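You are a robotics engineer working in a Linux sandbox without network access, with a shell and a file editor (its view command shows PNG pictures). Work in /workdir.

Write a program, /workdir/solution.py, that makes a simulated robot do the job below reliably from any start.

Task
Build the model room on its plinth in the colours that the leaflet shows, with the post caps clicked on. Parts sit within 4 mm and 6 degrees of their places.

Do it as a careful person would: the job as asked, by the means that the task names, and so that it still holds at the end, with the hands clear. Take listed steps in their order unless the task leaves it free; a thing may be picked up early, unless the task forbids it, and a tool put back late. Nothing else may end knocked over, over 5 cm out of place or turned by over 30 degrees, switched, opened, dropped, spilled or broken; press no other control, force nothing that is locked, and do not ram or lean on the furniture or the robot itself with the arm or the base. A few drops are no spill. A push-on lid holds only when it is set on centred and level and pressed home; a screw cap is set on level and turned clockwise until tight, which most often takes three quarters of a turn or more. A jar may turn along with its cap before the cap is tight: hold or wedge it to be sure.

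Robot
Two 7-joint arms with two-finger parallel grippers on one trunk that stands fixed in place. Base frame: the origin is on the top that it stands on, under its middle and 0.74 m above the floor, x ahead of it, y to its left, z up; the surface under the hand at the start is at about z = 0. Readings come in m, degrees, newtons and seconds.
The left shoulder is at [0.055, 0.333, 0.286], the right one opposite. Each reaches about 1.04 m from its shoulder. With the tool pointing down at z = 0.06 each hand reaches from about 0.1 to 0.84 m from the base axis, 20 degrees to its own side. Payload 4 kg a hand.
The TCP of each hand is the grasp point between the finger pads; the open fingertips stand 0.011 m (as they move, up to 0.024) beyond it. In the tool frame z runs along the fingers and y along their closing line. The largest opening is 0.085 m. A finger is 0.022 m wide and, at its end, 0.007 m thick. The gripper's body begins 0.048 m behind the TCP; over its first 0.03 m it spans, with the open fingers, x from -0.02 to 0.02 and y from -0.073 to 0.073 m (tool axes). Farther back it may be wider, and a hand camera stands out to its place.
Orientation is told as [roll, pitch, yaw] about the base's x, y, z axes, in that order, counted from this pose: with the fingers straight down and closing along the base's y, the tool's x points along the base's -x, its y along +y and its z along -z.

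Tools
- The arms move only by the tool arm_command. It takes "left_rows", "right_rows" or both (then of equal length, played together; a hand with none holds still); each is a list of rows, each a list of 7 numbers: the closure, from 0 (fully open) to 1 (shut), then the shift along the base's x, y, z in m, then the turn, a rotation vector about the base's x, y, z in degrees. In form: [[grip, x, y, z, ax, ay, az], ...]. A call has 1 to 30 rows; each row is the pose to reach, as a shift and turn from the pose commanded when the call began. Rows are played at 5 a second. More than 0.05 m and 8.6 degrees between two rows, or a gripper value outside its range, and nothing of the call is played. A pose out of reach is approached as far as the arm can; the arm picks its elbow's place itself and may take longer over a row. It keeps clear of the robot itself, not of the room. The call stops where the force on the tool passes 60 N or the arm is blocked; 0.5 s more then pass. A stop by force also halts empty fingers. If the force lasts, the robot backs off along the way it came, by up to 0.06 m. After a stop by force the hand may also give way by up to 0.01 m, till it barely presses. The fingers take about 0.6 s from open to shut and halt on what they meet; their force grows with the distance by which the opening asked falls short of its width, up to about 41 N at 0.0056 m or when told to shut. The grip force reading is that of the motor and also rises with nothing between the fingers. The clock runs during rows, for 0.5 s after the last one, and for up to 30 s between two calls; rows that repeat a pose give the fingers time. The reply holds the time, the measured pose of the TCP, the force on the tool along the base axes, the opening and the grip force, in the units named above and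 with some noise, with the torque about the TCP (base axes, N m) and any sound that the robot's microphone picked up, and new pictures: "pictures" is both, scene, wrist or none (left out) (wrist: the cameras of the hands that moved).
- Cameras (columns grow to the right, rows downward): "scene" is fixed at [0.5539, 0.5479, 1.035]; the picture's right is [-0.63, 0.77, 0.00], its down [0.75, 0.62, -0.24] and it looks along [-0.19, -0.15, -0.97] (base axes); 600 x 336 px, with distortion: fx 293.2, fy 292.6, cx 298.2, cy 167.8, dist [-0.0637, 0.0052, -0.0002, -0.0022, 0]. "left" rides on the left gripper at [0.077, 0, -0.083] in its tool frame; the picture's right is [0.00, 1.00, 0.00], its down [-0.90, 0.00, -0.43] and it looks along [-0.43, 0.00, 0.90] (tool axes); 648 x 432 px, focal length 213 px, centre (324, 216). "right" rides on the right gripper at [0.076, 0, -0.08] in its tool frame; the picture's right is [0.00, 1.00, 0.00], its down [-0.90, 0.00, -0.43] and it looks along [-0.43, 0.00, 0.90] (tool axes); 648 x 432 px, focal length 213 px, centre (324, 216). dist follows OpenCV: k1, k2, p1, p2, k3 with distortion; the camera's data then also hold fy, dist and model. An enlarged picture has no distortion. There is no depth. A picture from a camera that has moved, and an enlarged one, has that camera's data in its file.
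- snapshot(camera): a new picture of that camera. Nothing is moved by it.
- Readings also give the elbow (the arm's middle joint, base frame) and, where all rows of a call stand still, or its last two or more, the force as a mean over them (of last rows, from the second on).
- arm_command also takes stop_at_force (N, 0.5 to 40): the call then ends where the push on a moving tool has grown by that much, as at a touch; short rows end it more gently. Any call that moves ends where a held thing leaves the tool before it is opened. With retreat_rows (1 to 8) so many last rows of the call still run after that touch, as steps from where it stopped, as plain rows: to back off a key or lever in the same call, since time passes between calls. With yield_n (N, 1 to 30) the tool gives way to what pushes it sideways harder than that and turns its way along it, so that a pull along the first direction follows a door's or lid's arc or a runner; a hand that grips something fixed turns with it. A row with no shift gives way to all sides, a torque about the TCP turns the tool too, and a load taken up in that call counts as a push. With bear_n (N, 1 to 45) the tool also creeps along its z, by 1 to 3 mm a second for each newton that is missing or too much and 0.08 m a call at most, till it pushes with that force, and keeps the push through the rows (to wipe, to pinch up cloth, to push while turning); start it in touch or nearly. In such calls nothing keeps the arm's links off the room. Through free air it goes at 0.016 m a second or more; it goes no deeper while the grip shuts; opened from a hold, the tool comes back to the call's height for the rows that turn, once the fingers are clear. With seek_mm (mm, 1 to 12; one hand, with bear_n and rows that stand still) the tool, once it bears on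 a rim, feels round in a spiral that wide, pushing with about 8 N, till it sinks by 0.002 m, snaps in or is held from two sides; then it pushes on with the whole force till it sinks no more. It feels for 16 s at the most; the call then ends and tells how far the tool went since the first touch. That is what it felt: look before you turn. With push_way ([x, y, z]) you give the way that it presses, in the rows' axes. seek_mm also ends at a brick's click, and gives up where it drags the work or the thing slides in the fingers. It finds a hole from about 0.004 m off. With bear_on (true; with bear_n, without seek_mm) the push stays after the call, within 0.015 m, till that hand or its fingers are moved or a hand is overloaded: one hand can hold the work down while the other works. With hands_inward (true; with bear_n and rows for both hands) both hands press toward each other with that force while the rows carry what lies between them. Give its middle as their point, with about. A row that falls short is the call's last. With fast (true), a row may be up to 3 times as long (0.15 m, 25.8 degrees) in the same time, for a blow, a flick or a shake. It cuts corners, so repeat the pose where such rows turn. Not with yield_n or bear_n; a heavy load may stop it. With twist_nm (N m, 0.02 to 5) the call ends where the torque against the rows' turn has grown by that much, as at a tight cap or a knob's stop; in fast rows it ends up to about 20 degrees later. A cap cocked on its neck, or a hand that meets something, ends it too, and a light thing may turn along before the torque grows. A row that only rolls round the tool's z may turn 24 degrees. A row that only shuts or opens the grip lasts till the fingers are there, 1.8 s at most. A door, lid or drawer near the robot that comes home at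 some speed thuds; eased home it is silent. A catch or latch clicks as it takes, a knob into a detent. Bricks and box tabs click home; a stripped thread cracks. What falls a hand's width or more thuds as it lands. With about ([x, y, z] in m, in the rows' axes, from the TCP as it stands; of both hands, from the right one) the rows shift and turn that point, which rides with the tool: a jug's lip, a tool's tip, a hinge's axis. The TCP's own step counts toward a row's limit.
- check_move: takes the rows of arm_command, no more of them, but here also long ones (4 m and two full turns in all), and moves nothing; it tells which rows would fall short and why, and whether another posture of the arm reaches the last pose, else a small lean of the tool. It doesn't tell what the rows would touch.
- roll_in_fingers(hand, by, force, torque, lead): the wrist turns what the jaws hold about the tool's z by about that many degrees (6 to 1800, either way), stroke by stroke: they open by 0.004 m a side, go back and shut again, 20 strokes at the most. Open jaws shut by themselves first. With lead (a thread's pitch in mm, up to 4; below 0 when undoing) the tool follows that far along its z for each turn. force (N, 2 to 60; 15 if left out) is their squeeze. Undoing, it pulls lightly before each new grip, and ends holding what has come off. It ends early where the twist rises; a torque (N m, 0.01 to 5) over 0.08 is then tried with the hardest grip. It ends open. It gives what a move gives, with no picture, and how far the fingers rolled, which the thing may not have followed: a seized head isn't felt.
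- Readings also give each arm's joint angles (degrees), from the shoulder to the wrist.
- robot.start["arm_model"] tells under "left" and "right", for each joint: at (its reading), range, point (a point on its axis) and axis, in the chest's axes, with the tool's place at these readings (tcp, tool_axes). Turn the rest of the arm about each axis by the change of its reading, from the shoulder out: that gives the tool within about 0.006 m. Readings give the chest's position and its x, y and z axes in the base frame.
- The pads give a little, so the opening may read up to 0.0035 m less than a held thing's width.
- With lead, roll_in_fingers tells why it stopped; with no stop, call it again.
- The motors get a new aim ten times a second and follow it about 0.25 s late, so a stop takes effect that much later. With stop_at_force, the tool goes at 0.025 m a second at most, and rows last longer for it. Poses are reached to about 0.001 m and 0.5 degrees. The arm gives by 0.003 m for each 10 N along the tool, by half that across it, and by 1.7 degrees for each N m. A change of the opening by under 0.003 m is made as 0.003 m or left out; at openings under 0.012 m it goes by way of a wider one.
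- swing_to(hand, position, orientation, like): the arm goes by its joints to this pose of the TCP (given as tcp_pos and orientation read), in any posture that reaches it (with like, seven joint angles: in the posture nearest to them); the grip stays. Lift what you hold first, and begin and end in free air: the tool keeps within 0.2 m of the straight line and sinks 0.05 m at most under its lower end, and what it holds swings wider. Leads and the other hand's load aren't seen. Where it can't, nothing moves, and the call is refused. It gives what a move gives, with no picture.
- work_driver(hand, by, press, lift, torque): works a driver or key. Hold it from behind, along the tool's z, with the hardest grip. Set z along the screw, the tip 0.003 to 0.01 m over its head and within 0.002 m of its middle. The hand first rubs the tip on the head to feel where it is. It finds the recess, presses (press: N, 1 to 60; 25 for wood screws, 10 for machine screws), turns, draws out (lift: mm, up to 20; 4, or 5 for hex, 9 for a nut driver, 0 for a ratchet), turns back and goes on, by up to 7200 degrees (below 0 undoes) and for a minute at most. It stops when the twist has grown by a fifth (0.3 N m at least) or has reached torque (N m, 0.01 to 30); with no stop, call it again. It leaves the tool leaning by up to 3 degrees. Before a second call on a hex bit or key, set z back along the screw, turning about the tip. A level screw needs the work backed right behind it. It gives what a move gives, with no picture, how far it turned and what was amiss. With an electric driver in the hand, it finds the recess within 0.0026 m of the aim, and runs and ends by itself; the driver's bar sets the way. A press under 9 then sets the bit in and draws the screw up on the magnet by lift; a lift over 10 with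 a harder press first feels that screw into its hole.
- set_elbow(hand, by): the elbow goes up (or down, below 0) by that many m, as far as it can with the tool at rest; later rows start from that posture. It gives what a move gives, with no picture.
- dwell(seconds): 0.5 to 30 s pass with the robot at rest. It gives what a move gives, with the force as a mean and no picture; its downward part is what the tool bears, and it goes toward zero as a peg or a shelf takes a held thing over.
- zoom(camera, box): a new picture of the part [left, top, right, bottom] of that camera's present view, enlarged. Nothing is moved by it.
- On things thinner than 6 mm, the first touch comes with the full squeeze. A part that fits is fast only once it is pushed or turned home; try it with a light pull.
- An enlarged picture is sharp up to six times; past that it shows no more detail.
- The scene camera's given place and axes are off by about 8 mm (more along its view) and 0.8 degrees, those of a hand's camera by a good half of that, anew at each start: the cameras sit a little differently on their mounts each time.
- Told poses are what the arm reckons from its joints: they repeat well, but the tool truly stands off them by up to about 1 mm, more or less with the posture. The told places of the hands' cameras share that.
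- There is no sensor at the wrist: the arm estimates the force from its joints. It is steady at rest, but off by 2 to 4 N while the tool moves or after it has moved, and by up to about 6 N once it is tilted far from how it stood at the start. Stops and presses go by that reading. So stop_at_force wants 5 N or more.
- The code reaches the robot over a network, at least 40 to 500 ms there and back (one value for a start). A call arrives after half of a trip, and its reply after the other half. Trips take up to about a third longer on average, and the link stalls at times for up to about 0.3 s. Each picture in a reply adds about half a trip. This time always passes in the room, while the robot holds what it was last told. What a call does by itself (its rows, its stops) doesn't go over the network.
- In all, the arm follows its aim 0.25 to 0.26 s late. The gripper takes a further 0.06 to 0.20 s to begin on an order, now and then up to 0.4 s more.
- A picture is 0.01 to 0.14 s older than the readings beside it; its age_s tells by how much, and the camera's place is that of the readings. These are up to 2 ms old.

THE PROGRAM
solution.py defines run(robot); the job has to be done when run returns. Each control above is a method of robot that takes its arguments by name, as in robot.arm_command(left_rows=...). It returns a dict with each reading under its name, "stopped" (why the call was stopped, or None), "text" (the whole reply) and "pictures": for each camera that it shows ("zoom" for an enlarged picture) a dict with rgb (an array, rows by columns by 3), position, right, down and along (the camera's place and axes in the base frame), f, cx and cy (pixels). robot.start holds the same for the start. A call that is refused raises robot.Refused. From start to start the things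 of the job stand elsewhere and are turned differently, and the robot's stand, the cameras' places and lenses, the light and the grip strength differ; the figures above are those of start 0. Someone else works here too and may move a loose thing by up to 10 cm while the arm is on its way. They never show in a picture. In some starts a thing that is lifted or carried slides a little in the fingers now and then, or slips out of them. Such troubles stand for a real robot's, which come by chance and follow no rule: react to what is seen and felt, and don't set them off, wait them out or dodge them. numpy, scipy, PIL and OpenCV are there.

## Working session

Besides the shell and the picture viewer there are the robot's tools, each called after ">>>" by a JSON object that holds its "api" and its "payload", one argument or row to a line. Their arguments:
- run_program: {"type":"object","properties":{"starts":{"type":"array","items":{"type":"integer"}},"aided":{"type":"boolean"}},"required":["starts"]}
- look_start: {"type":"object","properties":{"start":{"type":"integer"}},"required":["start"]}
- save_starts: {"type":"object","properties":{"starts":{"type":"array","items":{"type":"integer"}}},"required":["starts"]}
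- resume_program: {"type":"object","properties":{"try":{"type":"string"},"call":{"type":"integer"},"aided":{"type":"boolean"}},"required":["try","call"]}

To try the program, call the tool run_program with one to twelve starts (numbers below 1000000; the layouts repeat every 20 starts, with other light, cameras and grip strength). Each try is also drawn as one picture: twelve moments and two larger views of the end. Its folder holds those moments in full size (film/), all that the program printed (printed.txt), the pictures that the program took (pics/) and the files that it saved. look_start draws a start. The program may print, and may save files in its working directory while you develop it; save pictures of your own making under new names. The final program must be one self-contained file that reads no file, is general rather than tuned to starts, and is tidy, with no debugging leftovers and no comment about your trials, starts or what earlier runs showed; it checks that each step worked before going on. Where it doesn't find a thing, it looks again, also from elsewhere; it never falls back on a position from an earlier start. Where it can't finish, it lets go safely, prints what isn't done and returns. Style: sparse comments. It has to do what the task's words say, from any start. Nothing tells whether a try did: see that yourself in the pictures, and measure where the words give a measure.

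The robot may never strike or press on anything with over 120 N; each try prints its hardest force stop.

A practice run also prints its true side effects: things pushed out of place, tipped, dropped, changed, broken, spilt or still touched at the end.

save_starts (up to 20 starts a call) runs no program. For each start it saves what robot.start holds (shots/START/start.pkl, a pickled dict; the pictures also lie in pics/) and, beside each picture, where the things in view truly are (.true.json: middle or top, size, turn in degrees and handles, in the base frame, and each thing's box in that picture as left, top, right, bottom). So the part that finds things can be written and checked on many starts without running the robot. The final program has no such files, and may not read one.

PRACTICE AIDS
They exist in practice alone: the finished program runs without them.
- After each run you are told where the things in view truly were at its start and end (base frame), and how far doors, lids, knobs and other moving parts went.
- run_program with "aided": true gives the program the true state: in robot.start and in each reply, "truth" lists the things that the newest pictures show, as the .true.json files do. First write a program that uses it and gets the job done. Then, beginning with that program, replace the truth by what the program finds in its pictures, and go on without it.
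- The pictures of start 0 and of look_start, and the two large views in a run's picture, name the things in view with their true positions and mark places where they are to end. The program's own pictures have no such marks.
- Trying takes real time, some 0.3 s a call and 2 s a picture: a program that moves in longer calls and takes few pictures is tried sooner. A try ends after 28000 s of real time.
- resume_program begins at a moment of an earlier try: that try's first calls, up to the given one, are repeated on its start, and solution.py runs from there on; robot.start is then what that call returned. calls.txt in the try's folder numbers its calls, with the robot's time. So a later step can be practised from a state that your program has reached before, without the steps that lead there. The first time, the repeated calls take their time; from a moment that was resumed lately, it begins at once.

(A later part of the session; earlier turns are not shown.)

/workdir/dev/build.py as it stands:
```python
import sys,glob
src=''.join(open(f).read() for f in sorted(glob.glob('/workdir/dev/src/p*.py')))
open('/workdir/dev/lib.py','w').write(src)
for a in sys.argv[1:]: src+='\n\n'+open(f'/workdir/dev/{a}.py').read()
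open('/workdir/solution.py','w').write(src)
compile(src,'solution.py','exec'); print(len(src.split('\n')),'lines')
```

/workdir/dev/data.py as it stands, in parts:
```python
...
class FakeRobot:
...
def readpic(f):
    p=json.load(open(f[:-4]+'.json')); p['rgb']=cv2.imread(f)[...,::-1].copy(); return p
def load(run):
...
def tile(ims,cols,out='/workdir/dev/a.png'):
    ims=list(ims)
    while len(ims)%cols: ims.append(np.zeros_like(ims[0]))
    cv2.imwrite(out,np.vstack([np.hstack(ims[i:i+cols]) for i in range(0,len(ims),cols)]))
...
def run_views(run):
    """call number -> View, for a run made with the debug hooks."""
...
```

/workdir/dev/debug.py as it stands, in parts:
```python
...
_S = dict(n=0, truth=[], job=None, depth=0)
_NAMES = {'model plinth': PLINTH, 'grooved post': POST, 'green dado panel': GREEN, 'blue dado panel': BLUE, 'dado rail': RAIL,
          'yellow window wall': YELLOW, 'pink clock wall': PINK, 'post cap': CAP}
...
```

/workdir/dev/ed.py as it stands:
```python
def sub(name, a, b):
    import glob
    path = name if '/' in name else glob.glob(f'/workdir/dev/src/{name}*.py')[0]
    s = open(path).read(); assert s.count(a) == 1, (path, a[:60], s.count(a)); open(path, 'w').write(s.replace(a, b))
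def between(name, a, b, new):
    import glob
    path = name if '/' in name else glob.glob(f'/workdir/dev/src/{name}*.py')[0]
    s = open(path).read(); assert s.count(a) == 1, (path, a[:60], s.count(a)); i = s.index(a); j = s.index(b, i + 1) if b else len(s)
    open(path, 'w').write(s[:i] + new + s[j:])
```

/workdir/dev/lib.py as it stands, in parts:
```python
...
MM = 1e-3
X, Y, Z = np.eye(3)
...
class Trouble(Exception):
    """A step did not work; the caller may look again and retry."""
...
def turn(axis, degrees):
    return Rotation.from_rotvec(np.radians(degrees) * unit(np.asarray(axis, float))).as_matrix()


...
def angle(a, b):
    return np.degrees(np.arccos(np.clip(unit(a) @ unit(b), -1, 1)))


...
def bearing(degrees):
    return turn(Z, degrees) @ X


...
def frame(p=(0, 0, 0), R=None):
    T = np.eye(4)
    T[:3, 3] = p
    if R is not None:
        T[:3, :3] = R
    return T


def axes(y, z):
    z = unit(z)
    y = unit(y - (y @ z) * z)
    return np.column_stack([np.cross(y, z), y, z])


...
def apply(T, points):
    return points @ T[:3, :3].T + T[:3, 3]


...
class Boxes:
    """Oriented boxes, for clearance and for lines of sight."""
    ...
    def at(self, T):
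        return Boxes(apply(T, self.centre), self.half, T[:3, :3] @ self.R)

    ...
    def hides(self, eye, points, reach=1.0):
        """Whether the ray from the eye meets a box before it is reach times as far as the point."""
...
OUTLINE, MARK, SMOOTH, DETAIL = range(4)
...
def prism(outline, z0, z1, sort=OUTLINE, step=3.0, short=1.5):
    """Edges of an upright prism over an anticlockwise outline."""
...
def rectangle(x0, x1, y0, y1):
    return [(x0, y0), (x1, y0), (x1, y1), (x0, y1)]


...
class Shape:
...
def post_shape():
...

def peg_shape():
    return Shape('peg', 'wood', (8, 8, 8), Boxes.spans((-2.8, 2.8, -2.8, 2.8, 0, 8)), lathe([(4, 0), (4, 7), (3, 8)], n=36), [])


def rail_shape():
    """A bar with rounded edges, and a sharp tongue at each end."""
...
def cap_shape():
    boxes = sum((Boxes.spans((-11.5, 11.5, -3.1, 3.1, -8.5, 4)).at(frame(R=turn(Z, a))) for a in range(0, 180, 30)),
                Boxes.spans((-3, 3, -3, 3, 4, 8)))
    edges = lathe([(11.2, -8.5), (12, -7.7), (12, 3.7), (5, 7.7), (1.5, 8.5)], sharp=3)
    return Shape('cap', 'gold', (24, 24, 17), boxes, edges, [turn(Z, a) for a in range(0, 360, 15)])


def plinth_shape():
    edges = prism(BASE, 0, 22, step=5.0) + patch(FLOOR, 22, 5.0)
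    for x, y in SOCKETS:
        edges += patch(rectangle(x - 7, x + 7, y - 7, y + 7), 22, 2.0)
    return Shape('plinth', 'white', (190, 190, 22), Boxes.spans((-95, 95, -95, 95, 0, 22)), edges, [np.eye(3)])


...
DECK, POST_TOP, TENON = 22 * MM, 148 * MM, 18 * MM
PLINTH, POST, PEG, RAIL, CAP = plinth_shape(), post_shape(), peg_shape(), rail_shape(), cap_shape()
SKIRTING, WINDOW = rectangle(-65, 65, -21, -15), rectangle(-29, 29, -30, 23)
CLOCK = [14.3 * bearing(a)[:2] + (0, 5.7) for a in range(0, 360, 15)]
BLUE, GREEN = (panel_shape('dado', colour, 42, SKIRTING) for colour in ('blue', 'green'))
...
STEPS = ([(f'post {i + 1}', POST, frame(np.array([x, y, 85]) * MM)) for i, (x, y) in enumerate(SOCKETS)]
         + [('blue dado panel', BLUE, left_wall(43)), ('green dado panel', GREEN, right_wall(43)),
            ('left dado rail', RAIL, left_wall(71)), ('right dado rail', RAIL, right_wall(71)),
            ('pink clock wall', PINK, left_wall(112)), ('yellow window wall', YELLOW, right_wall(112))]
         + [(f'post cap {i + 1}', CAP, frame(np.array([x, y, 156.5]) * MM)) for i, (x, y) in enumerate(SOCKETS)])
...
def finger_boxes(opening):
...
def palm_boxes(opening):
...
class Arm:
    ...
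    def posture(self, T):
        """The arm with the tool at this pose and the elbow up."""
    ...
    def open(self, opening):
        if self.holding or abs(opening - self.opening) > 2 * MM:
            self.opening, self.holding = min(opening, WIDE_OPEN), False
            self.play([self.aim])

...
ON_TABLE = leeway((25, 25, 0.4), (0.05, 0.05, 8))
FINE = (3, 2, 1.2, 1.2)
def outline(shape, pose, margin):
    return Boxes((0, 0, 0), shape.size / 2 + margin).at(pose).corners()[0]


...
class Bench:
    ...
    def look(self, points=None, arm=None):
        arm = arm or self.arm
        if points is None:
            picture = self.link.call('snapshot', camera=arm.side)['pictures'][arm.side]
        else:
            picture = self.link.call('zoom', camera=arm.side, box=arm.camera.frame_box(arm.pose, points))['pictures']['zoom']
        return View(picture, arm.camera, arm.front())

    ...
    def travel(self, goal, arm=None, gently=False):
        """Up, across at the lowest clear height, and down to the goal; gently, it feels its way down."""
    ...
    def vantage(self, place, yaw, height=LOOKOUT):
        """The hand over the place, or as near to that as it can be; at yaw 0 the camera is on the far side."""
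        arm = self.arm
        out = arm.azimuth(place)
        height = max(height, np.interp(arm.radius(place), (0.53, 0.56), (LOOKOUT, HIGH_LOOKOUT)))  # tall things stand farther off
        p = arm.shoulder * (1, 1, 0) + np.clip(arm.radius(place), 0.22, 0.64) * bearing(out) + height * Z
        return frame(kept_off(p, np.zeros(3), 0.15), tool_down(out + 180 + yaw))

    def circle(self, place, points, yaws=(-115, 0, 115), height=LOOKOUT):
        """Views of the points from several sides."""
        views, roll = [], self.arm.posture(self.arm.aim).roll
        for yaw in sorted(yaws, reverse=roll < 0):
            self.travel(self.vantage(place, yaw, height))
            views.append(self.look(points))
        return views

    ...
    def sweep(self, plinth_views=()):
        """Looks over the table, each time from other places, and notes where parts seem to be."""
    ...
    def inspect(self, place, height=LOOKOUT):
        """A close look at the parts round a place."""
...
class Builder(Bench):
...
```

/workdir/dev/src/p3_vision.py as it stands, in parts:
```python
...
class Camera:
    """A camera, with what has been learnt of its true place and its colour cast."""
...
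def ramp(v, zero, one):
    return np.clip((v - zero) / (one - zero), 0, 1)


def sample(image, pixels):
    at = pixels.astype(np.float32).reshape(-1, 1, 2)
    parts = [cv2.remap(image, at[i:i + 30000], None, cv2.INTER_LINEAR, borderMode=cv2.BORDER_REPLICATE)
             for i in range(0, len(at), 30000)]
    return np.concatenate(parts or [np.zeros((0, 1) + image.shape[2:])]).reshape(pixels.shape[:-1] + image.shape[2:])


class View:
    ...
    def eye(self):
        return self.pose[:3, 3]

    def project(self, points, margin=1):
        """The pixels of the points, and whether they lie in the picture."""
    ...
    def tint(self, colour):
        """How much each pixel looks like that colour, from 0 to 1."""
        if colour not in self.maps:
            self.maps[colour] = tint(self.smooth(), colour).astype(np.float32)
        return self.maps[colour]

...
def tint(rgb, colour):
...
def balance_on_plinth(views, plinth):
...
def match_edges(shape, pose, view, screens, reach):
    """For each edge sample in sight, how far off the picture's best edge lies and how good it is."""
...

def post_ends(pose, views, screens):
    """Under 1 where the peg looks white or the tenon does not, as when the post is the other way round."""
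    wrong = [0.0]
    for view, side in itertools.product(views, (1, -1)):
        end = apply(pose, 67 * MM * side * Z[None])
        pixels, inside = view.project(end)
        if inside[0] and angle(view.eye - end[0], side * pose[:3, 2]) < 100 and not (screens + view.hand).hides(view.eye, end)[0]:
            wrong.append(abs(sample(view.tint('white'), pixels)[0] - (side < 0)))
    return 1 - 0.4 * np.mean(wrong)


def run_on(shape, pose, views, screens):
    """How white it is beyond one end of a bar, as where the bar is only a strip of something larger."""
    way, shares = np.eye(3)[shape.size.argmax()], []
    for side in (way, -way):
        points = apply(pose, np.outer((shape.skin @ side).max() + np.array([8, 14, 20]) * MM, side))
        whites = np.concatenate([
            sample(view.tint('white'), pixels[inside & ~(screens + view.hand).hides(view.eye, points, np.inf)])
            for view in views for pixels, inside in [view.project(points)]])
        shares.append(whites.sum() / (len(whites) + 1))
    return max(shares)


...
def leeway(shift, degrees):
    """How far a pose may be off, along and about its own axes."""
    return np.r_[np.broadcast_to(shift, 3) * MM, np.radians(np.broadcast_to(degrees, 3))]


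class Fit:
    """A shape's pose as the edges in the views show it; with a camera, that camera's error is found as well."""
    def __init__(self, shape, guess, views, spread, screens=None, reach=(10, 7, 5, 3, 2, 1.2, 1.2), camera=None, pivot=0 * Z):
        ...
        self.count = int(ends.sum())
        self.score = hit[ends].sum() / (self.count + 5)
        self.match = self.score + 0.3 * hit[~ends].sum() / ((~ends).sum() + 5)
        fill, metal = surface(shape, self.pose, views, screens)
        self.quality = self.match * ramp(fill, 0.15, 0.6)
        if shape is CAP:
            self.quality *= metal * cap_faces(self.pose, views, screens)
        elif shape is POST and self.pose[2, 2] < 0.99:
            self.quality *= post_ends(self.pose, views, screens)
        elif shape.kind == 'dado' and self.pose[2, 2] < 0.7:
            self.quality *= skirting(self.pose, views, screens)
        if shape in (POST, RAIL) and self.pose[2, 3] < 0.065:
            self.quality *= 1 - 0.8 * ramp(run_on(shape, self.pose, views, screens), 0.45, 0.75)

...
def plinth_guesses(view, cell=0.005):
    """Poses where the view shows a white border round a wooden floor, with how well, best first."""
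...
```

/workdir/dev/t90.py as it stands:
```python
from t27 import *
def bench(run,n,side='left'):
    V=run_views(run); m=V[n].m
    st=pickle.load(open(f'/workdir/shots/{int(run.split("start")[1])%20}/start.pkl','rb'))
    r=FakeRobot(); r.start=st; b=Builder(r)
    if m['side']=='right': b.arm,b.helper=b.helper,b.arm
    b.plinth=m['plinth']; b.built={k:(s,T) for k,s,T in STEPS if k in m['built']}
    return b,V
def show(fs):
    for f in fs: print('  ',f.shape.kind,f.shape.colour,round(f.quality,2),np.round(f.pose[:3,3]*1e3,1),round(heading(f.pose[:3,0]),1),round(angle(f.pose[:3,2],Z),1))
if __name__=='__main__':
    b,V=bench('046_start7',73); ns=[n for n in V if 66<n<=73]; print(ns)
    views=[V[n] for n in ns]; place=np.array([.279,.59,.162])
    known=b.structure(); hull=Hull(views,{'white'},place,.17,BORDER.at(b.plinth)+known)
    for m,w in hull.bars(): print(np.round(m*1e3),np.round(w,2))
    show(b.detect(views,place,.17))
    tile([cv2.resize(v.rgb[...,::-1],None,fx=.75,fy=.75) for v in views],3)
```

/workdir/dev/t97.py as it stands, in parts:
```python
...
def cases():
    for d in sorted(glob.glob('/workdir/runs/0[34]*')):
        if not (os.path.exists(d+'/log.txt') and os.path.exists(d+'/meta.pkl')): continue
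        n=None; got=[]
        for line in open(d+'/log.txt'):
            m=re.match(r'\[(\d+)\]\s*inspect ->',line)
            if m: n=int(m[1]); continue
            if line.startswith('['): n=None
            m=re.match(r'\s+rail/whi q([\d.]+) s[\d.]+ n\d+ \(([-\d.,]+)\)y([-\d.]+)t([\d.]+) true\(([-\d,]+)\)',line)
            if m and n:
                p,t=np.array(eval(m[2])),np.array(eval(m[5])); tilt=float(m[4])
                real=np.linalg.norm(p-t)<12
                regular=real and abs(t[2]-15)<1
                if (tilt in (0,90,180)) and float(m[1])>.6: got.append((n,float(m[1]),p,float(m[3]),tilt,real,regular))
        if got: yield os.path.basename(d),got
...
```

View /workdir/dev/a.png

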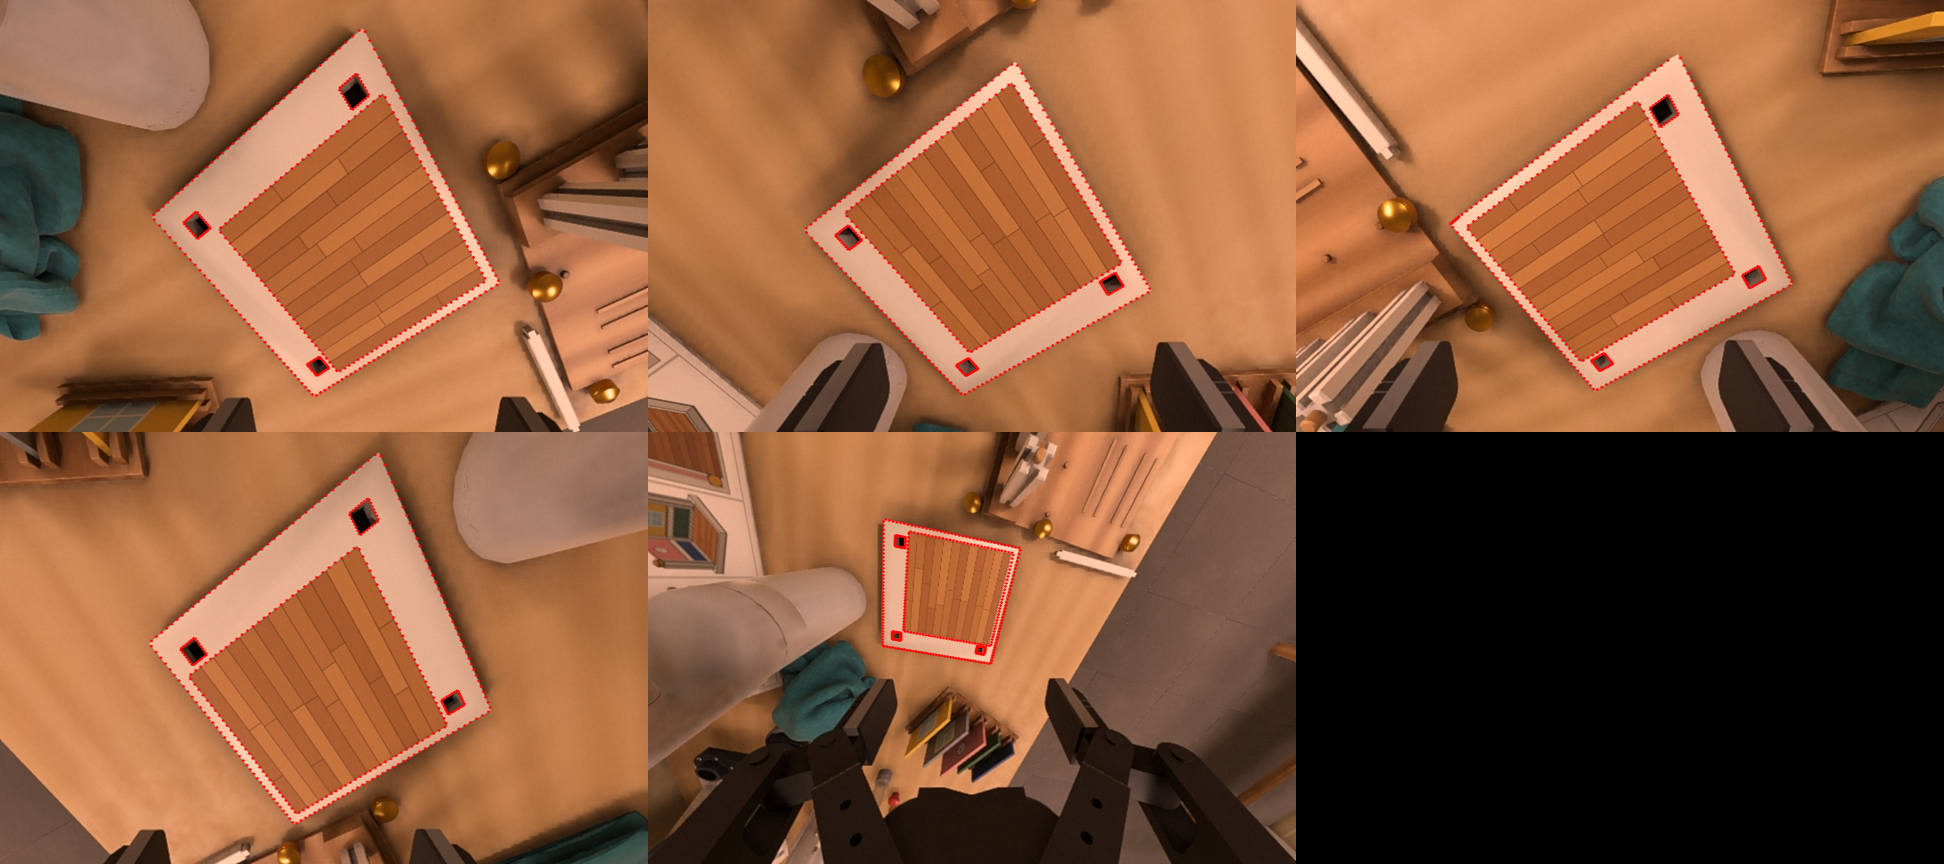

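```bash
cd /workdir/dev && python3 - <<'E'
from ed import *
between('p6','''        for _ in range(4):
            self.travel(self.vantage(place, np.clip(-self.arm''','''        self.sweep(views)''','''        camera = self.arm.camera
        for _ in range(4):
            camera.error, camera.balance = np.eye(4), np.ones(3, np.float32)
            self.travel(self.vantage(place, np.clip(-self.arm.posture(self.arm.aim).roll, -90, 90), 0.27))
            guesses = plinth_guesses(self.look())
            if not guesses:
                continue
            pose, place = guesses[0][1], guesses[0][1][:3, 3]
            views = self.circle(place, outline(PLINTH, pose, 0.02), (-135, -45, 45, 135))
            balance_on_plinth(views, pose)
            fit = Fit(PLINTH, pose, views, ON_TABLE, reach=(16, 12, 9, 7, 5) + FINE, camera=camera)
            if fit.score > 0.7:
                break
        else:
            raise Trouble('the plinth could not be measured')
        self.plinth = fit.pose
        balance_on_plinth(views, self.plinth)
''')
E
cd .. && python3 dev/build.py >/dev/null && cd dev && cat > t99.py <<'E'
from t90 import *
import os
rows=[]
for d in sorted(glob.glob('/workdir/runs/04[0169]_*'))+sorted(glob.glob('/workdir/runs/03[69]_*')):
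    run=os.path.basename(d)
    meta=pickle.load(open(d+'/meta.pkl','rb'))
    fs=sorted((f for f in glob.glob(d+'/pics/*.png') if '/000_' not in f),key=lambda f:int(f.split('/')[-1].split('_')[0]))
    k=next((i for i,f in enumerate(fs) if 'zoom' in f),None)
    vs=[]; cam=None
    for m,f in list(zip(meta,fs))[k-1:k+4]:
        p=readpic(f); cam=cam or Camera(p); vs.append(View(p,cam,(finger_boxes(m['width'])+palm_boxes(m['width'])).at(m['tool'])))
    g=plinth_guesses(vs[0]); views=vs[1:]
    balance_on_plinth(views,g[0][1]); b0=cam.balance.copy()
    fit=Fit(PLINTH,g[0][1],views,ON_TABLE,reach=(16,12,9,7,5)+FINE,camera=cam); e=cam.error
    balance_on_plinth(views,fit.pose)
    wrong=[]
    for a in (90,180):
        cam.error=np.eye(4); wrong.append(Fit(PLINTH,g[0][1]@frame(R=turn(Z,a)),views,ON_TABLE,reach=(16,12,9,7,5)+FINE,camera=cam).score)
    rows.append((round(fit.score,2),run,round(g[0][0],2),np.round(cam.balance,2).tolist(),round(float(abs(b0-cam.balance).max()),3),round(max(wrong),2)))
rows.sort(); print(len(rows))
for r in rows[:5]: print(r)
print('most cast'); 
for r in sorted(rows,key=lambda r:-r[3][2]/r[3][0])[:4]+sorted(rows,key=lambda r:r[3][2]/r[3][0])[:2]: print(r)
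print('max wrong',max(r[5] for r in rows),'max db',max(r[4] for r in rows),'min guess',min(r[2] for r in rows))
E
timeout 550 python3 t99.py
```

```text
70
(np.float64(0.94), '041_start314', 0.84, [0.9700000286102295, 0.9900000095367432, 1.0399999618530273], 0.002, np.float64(0.69))
(np.float64(0.95), '039_start94', 0.86, [0.9599999785423279, 0.9900000095367432, 1.0499999523162842], 0.003, np.float64(0.71))
(np.float64(0.95), '040_start304', 0.86, [0.9900000095367432, 0.9900000095367432, 1.0199999809265137], 0.002, np.float64(0.71))
(np.float64(0.95), '046_start17', 0.84, [0.9800000190734863, 1.0, 1.0199999809265137], 0.002, np.float64(0.71))
(np.float64(0.95), '049_start335', 0.83, [1.0199999809265137, 0.9900000095367432, 0.9900000095367432], 0.003, np.float64(0.71))
most cast
(np.float64(0.95), '049_start338', 0.92, [0.7900000214576721, 1.0499999523162842, 1.2699999809265137], 0.0, np.float64(0.72))
(np.float64(0.97), '039_start115', 0.84, [0.9100000262260437, 1.0099999904632568, 1.100000023841858], 0.004, np.float64(0.73))
(np.float64(0.97), '049_start361', 0.87, [0.9100000262260437, 1.0099999904632568, 1.100000023841858], 0.007, np.float64(0.74))
(np.float64(0.96), '046_start6', 0.84, [0.9300000071525574, 0.9900000095367432, 1.100000023841858], 0.003, np.float64(0.72))
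(np.float64(0.97), '039_start83', 0.78, [1.0399999618530273, 0.9900000095367432, 0.9700000286102295], 0.002, np.float64(0.73))
(np.float64(0.96), '039_start116', 0.76, [1.0199999809265137, 1.0, 0.9800000190734863], 0.002, np.float64(0.72))
max wrong 0.74 max db 0.007 min guess 0.76
```

```bash
cd /workdir && grep -n "STRESS\|!!\|pick \|drag\|shove\|plant ->\|find_in_place\|===\|hand_over\|take_back" runs/049_start334/log.txt | cut -c1-190 | head -50
```

```text
3:[26] do =========== post 1 t=46 cpu=29
10:[33]  pick post/whi q1.00 s0.79 n281 (279.7,589.8,90.5)y-0.0t0.0 true(280,590,90)y90t0 grip(0,0,44) pitch0 cost0.0 open38
11:[38]  pick -> w0.0221
14:[49]  plant -> True tcp(319.0,305.5,128.5) seat(320.2,306.2,129.4) () true(320,306,85)y-3t1
15:[57]  find_in_place -> off(0.1,-0.3,0.7)t0.2 seat(320.1,305.8,85.1) true(321,306,85)y-3t0
17:[57] do =========== post 2 t=152 cpu=38
21:[63]  pick post/whi q1.03 s0.82 n277 (279.4,643.8,90.4)y90.0t0.0 true(280,644,90)y90t0 grip(0,0,44) pitch0 cost0.0 open38
22:[69]  pick -> w0.0221
24:[72]  STRESS drop at (291,599,317)
25:[72]  !! do Dropped('the part slipped out of the fingers')
27:[75] do =========== post 2 t=191 cpu=45
33:[81]  pick post/whi q0.96 s0.75 n220 (279.5,536.0,90.8)y0.6t0.0 true(280,536,90)y90t0 grip(0,0,44) pitch0 cost0.0 open38
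34:[87]  pick -> w0.0221
37:[99]  plant -> True tcp(329.6,451.5,129.1) seat(330.1,449.4,129.7) () true(330,451,85)y-94t1
38:[107]  find_in_place -> off(-0.1,-0.2,0.8)t0.2 seat(329.8,449.7,85.1) true(330,450,85)y-94t0
40:[107] do =========== post 3 t=271 cpu=54
47:[130]   !! inspect Trouble('the left hand did not get where it was sent')
48:[133] do =========== post 3 t=355 cpu=77
61:[159]  pick post/whi q0.98 s0.83 n140 (212.6,502.5,11.4)y-36.6t90.0 true(214,507,16)y-13t90 grip(18,0,5) pitch75 cost4.2 open38
62:[166]  pick -> w0.0221
63:[167]  STRESS drop at (214,507,48)
64:[167]  !! do Dropped('the part slipped out of the fingers')
65:[170] do =========== post 3 t=457 cpu=93
81:[221]  pick post/whi q0.90 s0.89 n151 (212.4,503.5,11.8)y-22.5t90.0 true(214,508,16)y-13t90 grip(18,0,5) pitch75 cost4.2 open38
82:[228]  pick -> w0.0221
83:[229]  hand_over 
85:[238]  hand_over -> w0.0361 0.0221
86:[238]  take_back 
87:[239]   pick (380.1,113.6,321.3) true(379,114,330)y90t180 grip(0,0,44) pitch0 cost0.0 open38
88:[244]   pick -> w0.0221
89:[245]  take_back -> w0.0221 0.0421
91:[256]  plant -> True tcp(459.1,296.4,129.9) seat(464.0,296.5,128.6) () true(460,296,95)y-94t179
92:[264]  find_in_place -> off(-0.2,2.0,1.3)t1.1 seat(463.8,296.5,85.0) true(461,296,95)y-94t180
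94:[264] do =========== blue dado panel t=712 cpu=152
99:[270]  pick dado/blu q1.10 s0.94 n311 (415.0,95.3,29.3)y-97.6t0.0 true(416,95,29)y82t0 grip(0,0,20) pitch0 cost1.2 open22
100:[275]  pick -> w0.006
110:[306]  find_in_place -> off(0.0,0.2,-0.5)t0.5 seat(391.9,301.2,43.2) true(408,300,43)y-3t0
113:[312] do =========== green dado panel t=785 cpu=157
117:[318]  pick dado/gre q1.10 s0.93 n259 (370.7,101.2,29.5)y-97.6t0.0 true(371,101,29)y82t0 grip(0,0,35) pitch0 cost3.9 open14
118:[323]  pick -> w0.006
122:[347]  find_in_place -> off(0.0,0.5,-0.7)t1.8 seat(324.9,377.6,43.0) true(325,378,43)y-94t0
125:[353] do =========== left dado rail t=853 cpu=162
130:[359]  pick rail/whi q1.15 s0.95 n376 (439.5,590.0,15.3)y-89.9t0.0 true(440,590,15)y90t0 grip(0,0,21) pitch0 cost0.7 open28
131:[365]  pick -> w0.012
133:[368]  STRESS drop at (422,496,204)
134:[368]  !! do Dropped('the part slipped out of the fingers')
135:[371] do =========== left dado rail t=887 cpu=165
138:[377]  pick rail/whi q1.14 s0.92 n361 (393.8,589.2,16.6)y-89.6t0.0 true(394,590,15)y90t0 grip(-28,0,19) pitch5 cost1.4 open28
139:[383]  pick -> w0.012
143:[406]  find_in_place -> off(-0.2,0.6,0.8)t0.4 seat(392.0,301.2,71.2) true(392,301,71)y-4t0
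```

```bash
cd /workdir/dev && python3 - <<'E'
from ed import *
sub('p6','if fit.score > 0.7:\n                break','if fit.score > 0.84:\n                break')
E
sed -n 40,92p ../runs/049_start334/log.txt | cut -c1-230; ls ../runs/049_start334/ | grep "o0\(21[5-9]\|22[0-2]\|2[45][0-9]\|26[0-4]\)"
```

```text
[107] do =========== post 3 t=271 cpu=54
[114]  inspect -> 
       cap/gol q1.15 s0.91 n131 (241.4,525.6,12.3)y0.3t28.2 true(242,526,13)y-91t30
       rail/whi q1.00 s0.81 n368 (205.7,503.6,10.7)y77.4t0.0 true(395,590,15)y90t0
       rail/whi q0.73 s0.61 n333 (220.2,500.2,8.7)y-102.7t0.0 true(395,590,15)y90t0
[121]  inspect -> 
[128]  inspect -> 
[130]   !! inspect Trouble('the left hand did not get where it was sent')
[133] do =========== post 3 t=355 cpu=77
[133]   untwist left [-175.5   42.7 -115.3  125.2   38.1   79.7 -175.1]
[138]   untwist -> [-25.2  -0.7  -9.7  99.   -0.8  81.3 120.7]
[145]  inspect -> 
       cap/gol q1.14 s0.88 n168 (352.4,654.9,17.0)y-0.0t0.0 true(353,655,17)y-64t0
       cap/gol q1.11 s0.87 n156 (358.5,586.5,17.2)y-0.1t0.0 true(359,587,17)y161t0
       rail/whi q1.09 s0.91 n370 (394.5,589.8,15.8)y-89.9t0.0 true(395,590,15)y90t0
       rail/whi q1.08 s0.89 n378 (439.4,589.9,15.5)y-89.8t0.0 true(440,590,15)y90t0
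[152]  inspect -> 
[159]  inspect -> 
       cap/gol q1.12 s0.86 n156 (241.5,525.6,13.0)y0.5t29.4 true(242,526,13)y-91t30
       post/whi q0.98 s0.83 n140 (212.6,502.5,11.4)y-36.6t90.0 true(214,507,16)y-13t90
       rail/whi q0.59 s0.54 n224 (207.4,499.9,21.0)y-102.6t0.0 true(395,590,15)y90t0
[159]  pick post/whi q0.98 s0.83 n140 (212.6,502.5,11.4)y-36.6t90.0 true(214,507,16)y-13t90 grip(18,0,5) pitch75 cost4.2 open38
[166]  pick -> w0.0221
[167]  STRESS drop at (214,507,48)
[167]  !! do Dropped('the part slipped out of the fingers')
[170] do =========== post 3 t=457 cpu=93
[176]  inspect -> 
       cap/gol q1.13 s0.90 n139 (241.8,525.5,13.5)y0.4t25.3 true(242,526,13)y-91t32
       rail/whi q0.97 s0.78 n368 (205.7,504.8,11.2)y-103.0t0.0 true(395,590,15)y90t0
       rail/whi q0.77 s0.60 n333 (220.3,502.0,9.5)y-103.1t0.0 true(395,590,15)y90t0
[182]  inspect -> 
       cap/gol q1.11 s0.86 n156 (358.4,586.5,16.7)y-0.1t0.0 true(359,587,17)y161t0
       rail/whi q1.09 s0.88 n275 (439.3,589.8,15.6)y-89.8t0.0 true(440,590,15)y90t0
       rail/whi q1.10 s0.90 n362 (394.4,589.8,15.9)y-89.9t0.0 true(395,590,15)y90t0
       rail/whi q0.86 s0.75 n305 (439.3,595.2,16.1)y-89.8t90.0 true(440,590,15)y90t0
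[188]  inspect -> 
[194]  inspect -> 
[214]  sweep -> cap/go1.17(352,655) cap/go1.14(359,587) rail/wh1.09(440,590) rail/wh1.07(395,590) dado/bl1.04(415,95) dado/gr1.04(370,101) wall/pi1.02(327,107) rail/wh0.99(220,500) cap/go0.88(243,525) post/wh0.74(212,502) post/wh0
[221]  inspect -> 
       cap/gol q1.12 s0.86 n132 (241.9,525.6,13.3)y0.1t30.8 true(242,526,13)y-91t32
       post/whi q0.90 s0.89 n151 (212.4,503.5,11.8)y-22.5t90.0 true(214,508,16)y-13t90
[221]  pick post/whi q0.90 s0.89 n151 (212.4,503.5,11.8)y-22.5t90.0 true(214,508,16)y-13t90 grip(18,0,5) pitch75 cost4.2 open38
[228]  pick -> w0.0221
[229]  hand_over 
[233]   measure_hold -> post/whi q0.68 s0.80 n77 (337.1,113.6,279.9)y36.6t89.7 true(333,114,284)y90t90 hold(0.6,-0.1,19.0)(0.1,-74.8,-0.1)
[238]  hand_over -> w0.0361 0.0221
[238]  take_back 
[239]   pick (380.1,113.6,321.3) true(379,114,330)y90t180 grip(0,0,44) pitch0 cost0.0 open38
[244]   pick -> w0.0221
[245]  take_back -> w0.0221 0.0421
[252]  measure_hold -> post/whi q0.69 s0.61 n152 (463.0,296.5,123.3)y176.2t0.5 true(463,296,131)y-94t179 hold(-0.4,0.2,43.6)(-0.0,0.3,-0.1)
[256]  plant -> True tcp(459.1,296.4,129.9) seat(464.0,296.5,128.6) () true(460,296,95)y-94t179
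[264]  find_in_place -> off(-0.2,2.0,1.3)t1.1 seat(463.8,296.5,85.0) true(461,296,95)y-94t180
o0217_insp.jpg
o0219_insp.jpg
o0221_insp.jpg
o0251_hold.jpg
o0252_hold.jpg
o0260_chk.jpg
o0262_chk.jpg
o0264_chk.jpg
```

```bash
cd /workdir/dev && cat > t100.py <<'E'
from t90 import *
b,V=bench('049_start334',221)
views=[V[n] for n in (217,219,221)]
p=np.array([.2124,.5035,.0118]); way=bearing(77)
scr=PLINTH.boxes.at(b.plinth)+CAP.boxes.at(frame((.2419,.5256,.0133)))
for s in (1,-1):
    f=Fit(POST,frame(p,axes(np.cross(Z,way),s*way)),views,leeway(8,15),scr)
    print(s,f.pose[:3,3],f.pose[:3,2],f.quality,f.match,f.score,post_ends(f.pose,views,scr))
    for v in views:
        for side in (1,-1):
            e=apply(f.pose,67*MM*side*Z[None]); px,ins=v.project(e)
            print('   ',side,px.round(),ins,round(angle(v.eye-e[0],side*f.pose[:3,2])),(scr+v.hand).hides(v.eye,e),sample(v.tint('white'),px).round(2))
tile([v.rgb[...,::-1] for v in views]+[V[n].rgb[...,::-1] for n in (260,262,264)],3)
E
python3 t100.py
```

```text
1 [0.21236438 0.50340714 0.0116466 ] [0.2260677  0.97396549 0.01687061] 0.946955838871901 1.0521731543021122 0.8847709073864218 0.9
    1 [[431. 230.]] [ True] 99 [False] [0.]
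    -1 [[273. 238.]] [ True] 102 [False] [0.]
    1 [[295. 177.]] [ True] 90 [False] [0.]
    -1 [[359. 299.]] [ True] 111 [False] [0.]
    1 [[262. 294.]] [ True] 109 [False] [0.]
    -1 [[350. 174.]] [ True] 92 [False] [0.]
-1 [0.21214433 0.50243892 0.01166869] [-0.22574818 -0.97405049 -0.01622956] 0.8493019352241593 1.061627419030199 0.8810922941139248 0.8
    1 [[272. 238.]] [ True] 102 [False] [0.]
    -1 [[430. 230.]] [ True] 99 [False] [0.]
    1 [[359. 300.]] [ True] 111 [False] [0.]
    -1 [[295. 178.]] [ True] 90 [False] [0.]
    1 [[351. 173.]] [ True] 92 [False] [0.]
    -1 [[262. 293.]] [ True] 109 [False] [0.]
```

View /workdir/dev/a.png

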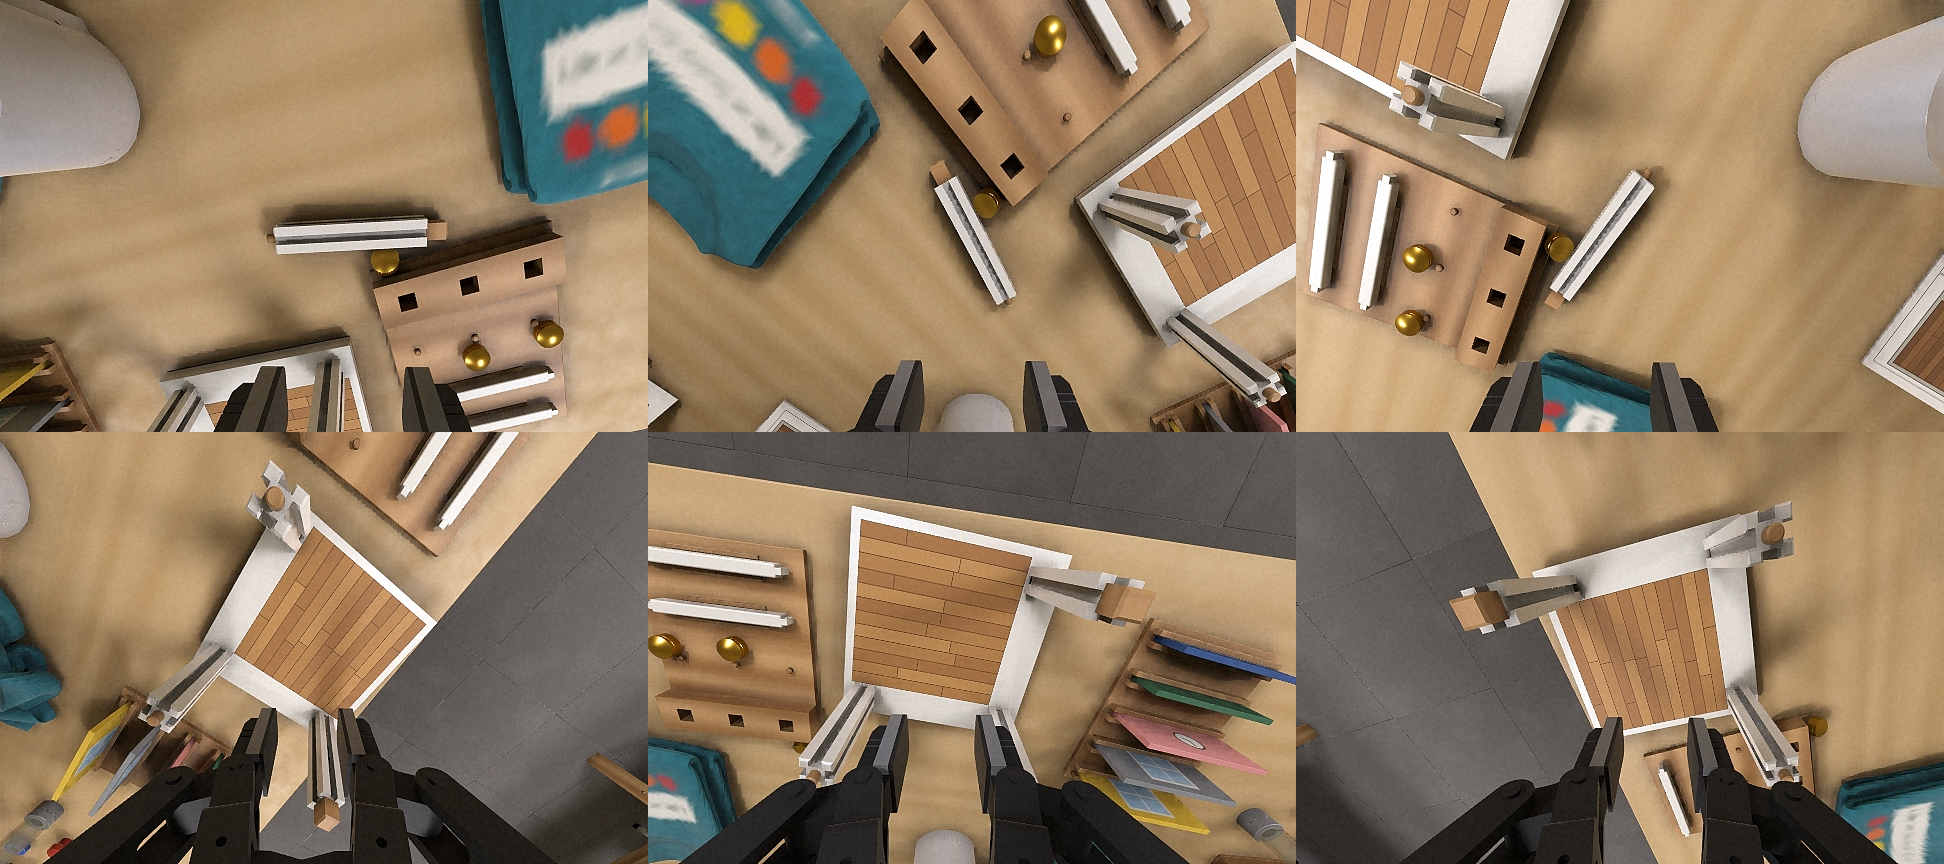

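```bash
cd /workdir/dev && cat > t101.py <<'E'
from t90 import *
import os,re
out=[]
for d in sorted(glob.glob('/workdir/runs/04[0-9]_*'))+sorted(glob.glob('/workdir/runs/0[23][0-9]_*')):
    if not (os.path.exists(d+'/log.txt') and os.path.exists(d+'/meta.pkl')): continue
    run=os.path.basename(d)
    try: meta=pickle.load(open(d+'/meta.pkl','rb'))
    except Exception: continue
    if not meta or 'plinth' not in meta[0]: continue
    ins=[int(m[1]) for m in re.finditer(r'\[(\d+)\]\s*inspect ->',open(d+'/log.txt').read())]
    byn={m['n']:m for m in meta}; got=[]
    for n in ins:
        if n not in byn: continue
        m=byn[n]
        for t in m['truth']:
            if t['name']=='grooved post' and 15<t['tilt']<165 and t['centre'][2]>0 and np.linalg.norm(np.array(t['centre'][:2])-m['tool'][:2,3])<.1:
                if sum(np.linalg.norm(np.subtract(t['centre'],g[1]['centre']))<.004 for g in got)<3: got.append((n,t))
    if not got: continue
    V=run_views(run)
    for n,t in got:
        if n not in V: continue
        ns=[k for k in V if k<=n][-3:]; m=V[n].m
        vs=[V[k] for k in ns]
        for v in vs: v.m=None
        out.append(dict(run=run,n=n,t=t,views=vs,plinth=m['plinth'],built=m['built'])); 
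        V=run_views(run)
print(len(out)); pickle.dump(out,open('t101.pkl','wb'))
for o in out: print(o['run'],o['n'],o['t']['centre'],o['t']['yaw'],o['t']['tilt'])
E
timeout 550 python3 t101.py
```

```text
23
040_start303 116 [0.284, 0.247, 0.011] 13.0 90
040_start303 142 [0.284, 0.247, 0.011] 13.0 90
040_start310 70 [0.313, -0.238, 0.03] 163.0 107
040_start310 177 [0.405, 0.048, 0.011] 138.0 90
046_start10 79 [0.39, -0.228, 0.071] 5.0 27
046_start10 110 [0.391, -0.228, 0.071] 5.0 27
046_start10 119 [0.391, -0.228, 0.071] 5.0 27
046_start8 303 [0.293, 0.562, 0.102] 89.0 16
046_start8 319 [0.294, 0.562, 0.102] 84.0 16
046_start8 330 [0.294, 0.562, 0.102] 84.0 16
049_start334 114 [0.214, 0.507, 0.011] -13.0 90
049_start334 159 [0.214, 0.507, 0.011] -13.0 90
049_start334 176 [0.214, 0.508, 0.011] -13.0 90
049_start342 89 [0.192, 0.493, 0.011] 126.0 90
049_start342 108 [0.198, 0.493, 0.011] 153.0 90
049_start370 50 [0.3, -0.089, 0.023] -5.0 101
049_start370 103 [0.3, -0.089, 0.023] -5.0 101
049_start370 115 [0.461, -0.146, 0.026] 157.0 87
049_start370 121 [0.3, -0.089, 0.023] -5.0 101
049_start370 150 [0.461, -0.146, 0.026] 157.0 87
049_start370 166 [0.493, -0.154, 0.025] 154.0 84
049_start370 172 [0.493, -0.154, 0.025] 154.0 84
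049_start370 178 [0.493, -0.154, 0.025] 154.0 84
```

```bash
cd /workdir/dev && cat > t102.py <<'E'
from t90 import *
D=pickle.load(open('t101.pkl','rb'))
TEN=Shape('tenon','wood',(13.4,13.4,18),POST.boxes,prism(rectangle(-6.7,6.7,-6.7,6.7),-80.7,-63,DETAIL,short=1.5),[])
TEN.edges=TEN.edges[TEN.edges[:,2]<-69*MM]
def seen(pose,views,scr):
    f=[match_edges(TEN,pose,v,scr,1.2*MM) for v in views]
    _,_,shift,merit,noise,_=map(np.concatenate,zip(*f))
    return (ramp(merit,.04,.25)*np.exp(-.5*(shift/(2*noise))**2)).sum()/(len(merit)+5),len(merit)
ims=[]
for o in D:
    views=o['views']; c=np.array(o['t']['centre']); P=o['plinth']
    scr=PLINTH.boxes.at(P)+sum((s.boxes.at(P@T) for nm,s,T in STEPS if nm in o['built']),Boxes())
    tl=o['t']['tilt']; best=None
    for az in range(0,360,15):
        way=turn(Z,az)@turn(Y,tl)@Z
        for roll in ((0,) if abs(tl-90)<2 else (0,30,60)):
            f=Fit(POST,frame(c+.005*way,axes(np.cross(Z,way),way)@turn(Z,roll)),views,leeway(4,8),scr,(6,4,2,1.2))
            if best is None or f.match>best.match: best=f
    fs=[Fit(POST,T,views,leeway(8,15),scr) for T in (best.pose,best.pose@frame(R=turn(X,180)))]
    fs.sort(key=lambda f:(c-f.pose[:3,3])@f.pose[:3,2])
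    print(o['run'],o['n'],tl,' | '.join(f"off{(c-f.pose[:3,3])@f.pose[:3,2]*1e3:.0f} m{f.match:.2f} ten{seen(f.pose,views,scr)[0]:.2f}/{seen(f.pose,views,scr)[1]}" for f in fs))
E
timeout 550 python3 t102.py
```

```text
040_start303 116 90 off-6 m1.09 ten0.81/93 | off5 m1.07 ten0.13/90
040_start303 142 90 off-6 m1.04 ten0.75/93 | off5 m1.04 ten0.11/84
040_start310 70 107 off-5 m1.02 ten0.73/126 | off4 m0.93 ten0.17/91
040_start310 177 90 off-5 m1.00 ten0.70/86 | off4 m0.97 ten0.16/98
046_start10 79 27 off-5 m0.98 ten0.73/84 | off4 m1.02 ten0.27/76
046_start10 110 27 off-6 m0.98 ten0.77/59 | off5 m1.01 ten0.31/121
046_start10 119 27 off-6 m0.98 ten0.73/58 | off5 m1.00 ten0.31/124
046_start8 303 16 off-5 m0.97 ten0.71/46 | off4 m0.97 ten0.32/136
046_start8 319 16 off-5 m0.96 ten0.73/44 | off4 m0.99 ten0.31/135
046_start8 330 16 off-5 m0.94 ten0.73/44 | off4 m0.97 ten0.33/134
049_start334 114 90 off-6 m1.02 ten0.76/98 | off5 m1.01 ten0.18/89
049_start334 159 90 off-6 m1.05 ten0.76/99 | off5 m1.04 ten0.17/71
049_start334 176 90 off-6 m1.01 ten0.76/96 | off5 m1.00 ten0.14/98
049_start342 89 90 off-6 m1.03 ten0.64/86 | off5 m1.04 ten0.16/86
049_start342 108 90 off-6 m1.02 ten0.65/86 | off5 m1.03 ten0.20/84
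049_start370 50 101 off-4 m1.00 ten0.65/129 | off3 m0.93 ten0.32/86
049_start370 103 101 off-4 m1.03 ten0.72/84 | off4 m1.00 ten0.37/88
049_start370 115 87 off-5 m0.98 ten0.68/77 | off4 m1.01 ten0.27/126
049_start370 121 101 off-4 m1.02 ten0.65/75 | off3 m0.97 ten0.40/90
049_start370 150 87 off-5 m0.96 ten0.74/108 | off4 m0.99 ten0.28/108
049_start370 166 84 off-5 m0.79 ten0.57/91 | off3 m0.79 ten0.31/76
049_start370 172 84 off-5 m0.68 ten0.47/80 | off4 m0.69 ten0.37/93
049_start370 178 84 off-5 m0.72 ten0.60/87 | off4 m0.75 ten0.34/120
```

```bash
cd /workdir/dev && python3 - <<'E'
from ed import *
between('p3','def post_ends','def run_on','''def tenon_seen(pose, views, screens):
    """Over 1 where a post shows its tenon, under 1 where it does not, as when it is the other way round."""
    return 0.8 + 0.35 * ramp(Fit(FOOT, pose, views, leeway(0.1, 0.1), screens, (1.2,)).match, 0.06, 0.2)


''')
sub('p3','self.quality *= post_ends(','self.quality *= tenon_seen(')
sub('p2','''def peg_shape():''','''def foot_shape():
    """The part of a post's tenon that stands out farther than its peg would."""
    edges = [row for row in prism(rectangle(-6.7, 6.7, -6.7, 6.7), -80.7, -63, DETAIL) if row[2] < -69 * MM]
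    return Shape('foot', 'wood', (13.4, 13.4, 12), POST.boxes, edges, [])


def peg_shape():''')
sub('p2','''PLINTH, POST, PEG, RAIL, CAP = plinth_shape(), post_shape(), peg_shape(), rail_shape(), cap_shape()
''','''PLINTH, POST, PEG, RAIL, CAP = plinth_shape(), post_shape(), peg_shape(), rail_shape(), cap_shape()
FOOT = foot_shape()
''')
E
cd .. && python3 dev/build.py && cd dev && cat > t103.py <<'E'
from t90 import *
D=pickle.load(open('t101.pkl','rb'))
for o in D:
    views=o['views']; c=np.array(o['t']['centre'])
    st=pickle.load(open(f'/workdir/shots/{int(o["run"].split("start")[1])%20}/start.pkl','rb'))
    r=FakeRobot(); r.start=st; b=Builder(r); b.plinth=o['plinth']; b.built={k:(s,T) for k,s,T in STEPS if k in o['built']}
    b.circle=lambda *a,**k:views
    b.inspect(c)
    print(o['run'],o['n'],o['t']['tilt'],' | '.join(f"{f.shape.kind} q{f.quality:.2f} d{np.linalg.norm(c-f.pose[:3,3])*1e3:.0f} off{(c-f.pose[:3,3])@f.pose[:3,2]*1e3:.0f} t{angle(f.pose[:3,2],Z):.0f}" for f in b.loose if f.shape.colour=='white' and np.linalg.norm(c-f.pose[:3,3])<.035),flush=True)
E
timeout 570 python3 t103.py
```

```text
2246 lines
040_start303 116 90 rail q0.77 d10 off-0 t4
040_start303 142 90 post q1.14 d6 off-6 t90
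040_start310 70 107 
040_start310 177 90 post q1.15 d5 off-5 t90
046_start10 79 27 post q1.08 d5 off-5 t27
046_start10 110 27 
046_start10 119 27 
046_start8 303 16 post q0.76 d10 off-9 t15
046_start8 319 16 post q1.10 d5 off-5 t16
046_start8 330 16 post q1.09 d5 off-5 t16
049_start334 114 90 post q1.18 d6 off-6 t90
049_start334 159 90 post q1.17 d6 off-6 t90
049_start334 176 90 rail q0.97 d9 off-0 t0 | rail q0.75 d9 off1 t0
049_start342 89 90 post q1.12 d6 off-6 t90
049_start342 108 90 rail q0.74 d8 off1 t0 | rail q0.72 d9 off1 t0
049_start370 50 101 post q1.14 d4 off-4 t101
049_start370 103 101 post q1.18 d4 off-4 t100
049_start370 115 87 rail q0.57 d18 off-2 t90 | post q0.82 d7 off-6 t87
049_start370 121 101 
049_start370 150 87 post q0.65 d7 off5 t90 | post q0.56 d12 off1 t90
049_start370 166 84 post q0.89 d6 off-5 t85
049_start370 172 84 
049_start370 178 84 rail q0.72 d6 off-5 t0
```

```bash
cd /workdir && grep "STRESS\|!!\|pick [a-z(]\|drag\|shove\|plant ->\|===\|hand_over\|put_aside" runs/049_start370/log.txt | cut -c1-170 | head -42
```

```text
[25] do =========== post 1 t=45 cpu=43
[32]  pick post/whi q0.93 s0.73 n308 (380.7,-110.2,90.0)y0.5t0.0 true(380,-110,90)y90t0 grip(0,0,44) pitch0 cost0.0 open38
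[41]  STRESS drop at (380,-110,326)
[41]  !! do Dropped('the part slipped out of the fingers')
[44] do =========== post 1 t=118 cpu=48
[50]  pick post/whi q0.90 s0.72 n279 (380.4,-56.1,89.9)y-1.2t0.0 true(380,-56,90)y90t0 grip(0,0,44) pitch0 cost0.0 open38
[66]  plant -> True tcp(347.1,-244.8,130.6) seat(347.9,-246.7,132.1) () true(347,-245,85)y-18t1
[74] do =========== post 2 t=193 cpu=56
[80]  pick post/whi q0.89 s0.71 n284 (380.5,-164.5,89.9)y-0.8t0.0 true(380,-164,90)y90t0 grip(0,0,44) pitch0 cost0.0 open38
[88]  STRESS drop at (446,-245,227)
[88]  !! do Dropped('the part slipped out of the fingers')
[91] do =========== post 2 t=227 cpu=61
[121]  pick post/whi q0.87 s0.82 n254 (296.6,-88.5,24.0)y-0.1t79.8 true(300,-89,28)y-5t101 grip(6,0,49) pitch48 cost1.7 open38
[136]  plant -> True tcp(480.8,-299.2,136.8) seat(482.5,-298.1,135.2) () true(483,-293,95)y72t179
[144] do =========== post 3 t=386 cpu=95
[150]  shove (467.8,-143.8,16.0) by(-9.1,-23.3,0.0)
[150]  shove -> False
[150]  shove (467.8,-143.8,16.0) by(18.6,-7.2,0.0)
[157]  shove -> True
[157]  !! do Trouble('the post had to be slid clear first')
[160] do =========== post 3 t=436 cpu=113
[211]  !! do Trouble('the hand has no room to take the post')
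[214] do =========== post 3 t=590 cpu=178
[345]  !! do Trouble('the hand has no room to take the post')
[348] do =========== post 3 t=1000 cpu=329
[400]  !! do Trouble('the hand has no room to take the post')
[403] do =========== post 3 t=1178 cpu=400
[447]  !! do Trouble('the hand has no room to take the post')
[450] do =========== post 3 t=1324 cpu=461
[598]  !! do Trouble('no white post was found')
[601] do =========== post 3 t=1783 cpu=626
[608]  pick post/whi q0.73 s0.61 n175 (495.1,-150.9,23.6)y94.1t90.0 true(493,-154,30)y154t84 grip(-15,0,43) pitch95 cost2.6 open38
[615]  hand_over 
[623]  hand_over -> w0.0357 0.0221
[624]   pick (381.1,-114.1,322.0) true(380,-114,332)y-180t180 grip(-0,0,44) pitch5 cost0.4 open38
[627]    !! pick Trouble('the post is not where it was')
[629] do =========== post 3 t=1852 cpu=634
[630]   pick (381.0,-114.1,322.1) true(380,-114,332)y180t180 grip(-0,0,44) pitch5 cost0.4 open38
[647]  plant -> True tcp(301.0,-382.9,129.9) seat(303.0,-384.1,133.7) () true(300,-382,95)y-106t180
[655] do =========== blue dado panel t=1921 cpu=635
[662]  pick dado/blu q1.09 s0.91 n237 (557.9,-570.4,27.9)y100.7t0.0 true(558,-570,29)y101t0 grip(0,0,20) pitch0 cost1.2 open22
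[670]  STRESS drop at (368,-329,216)
```

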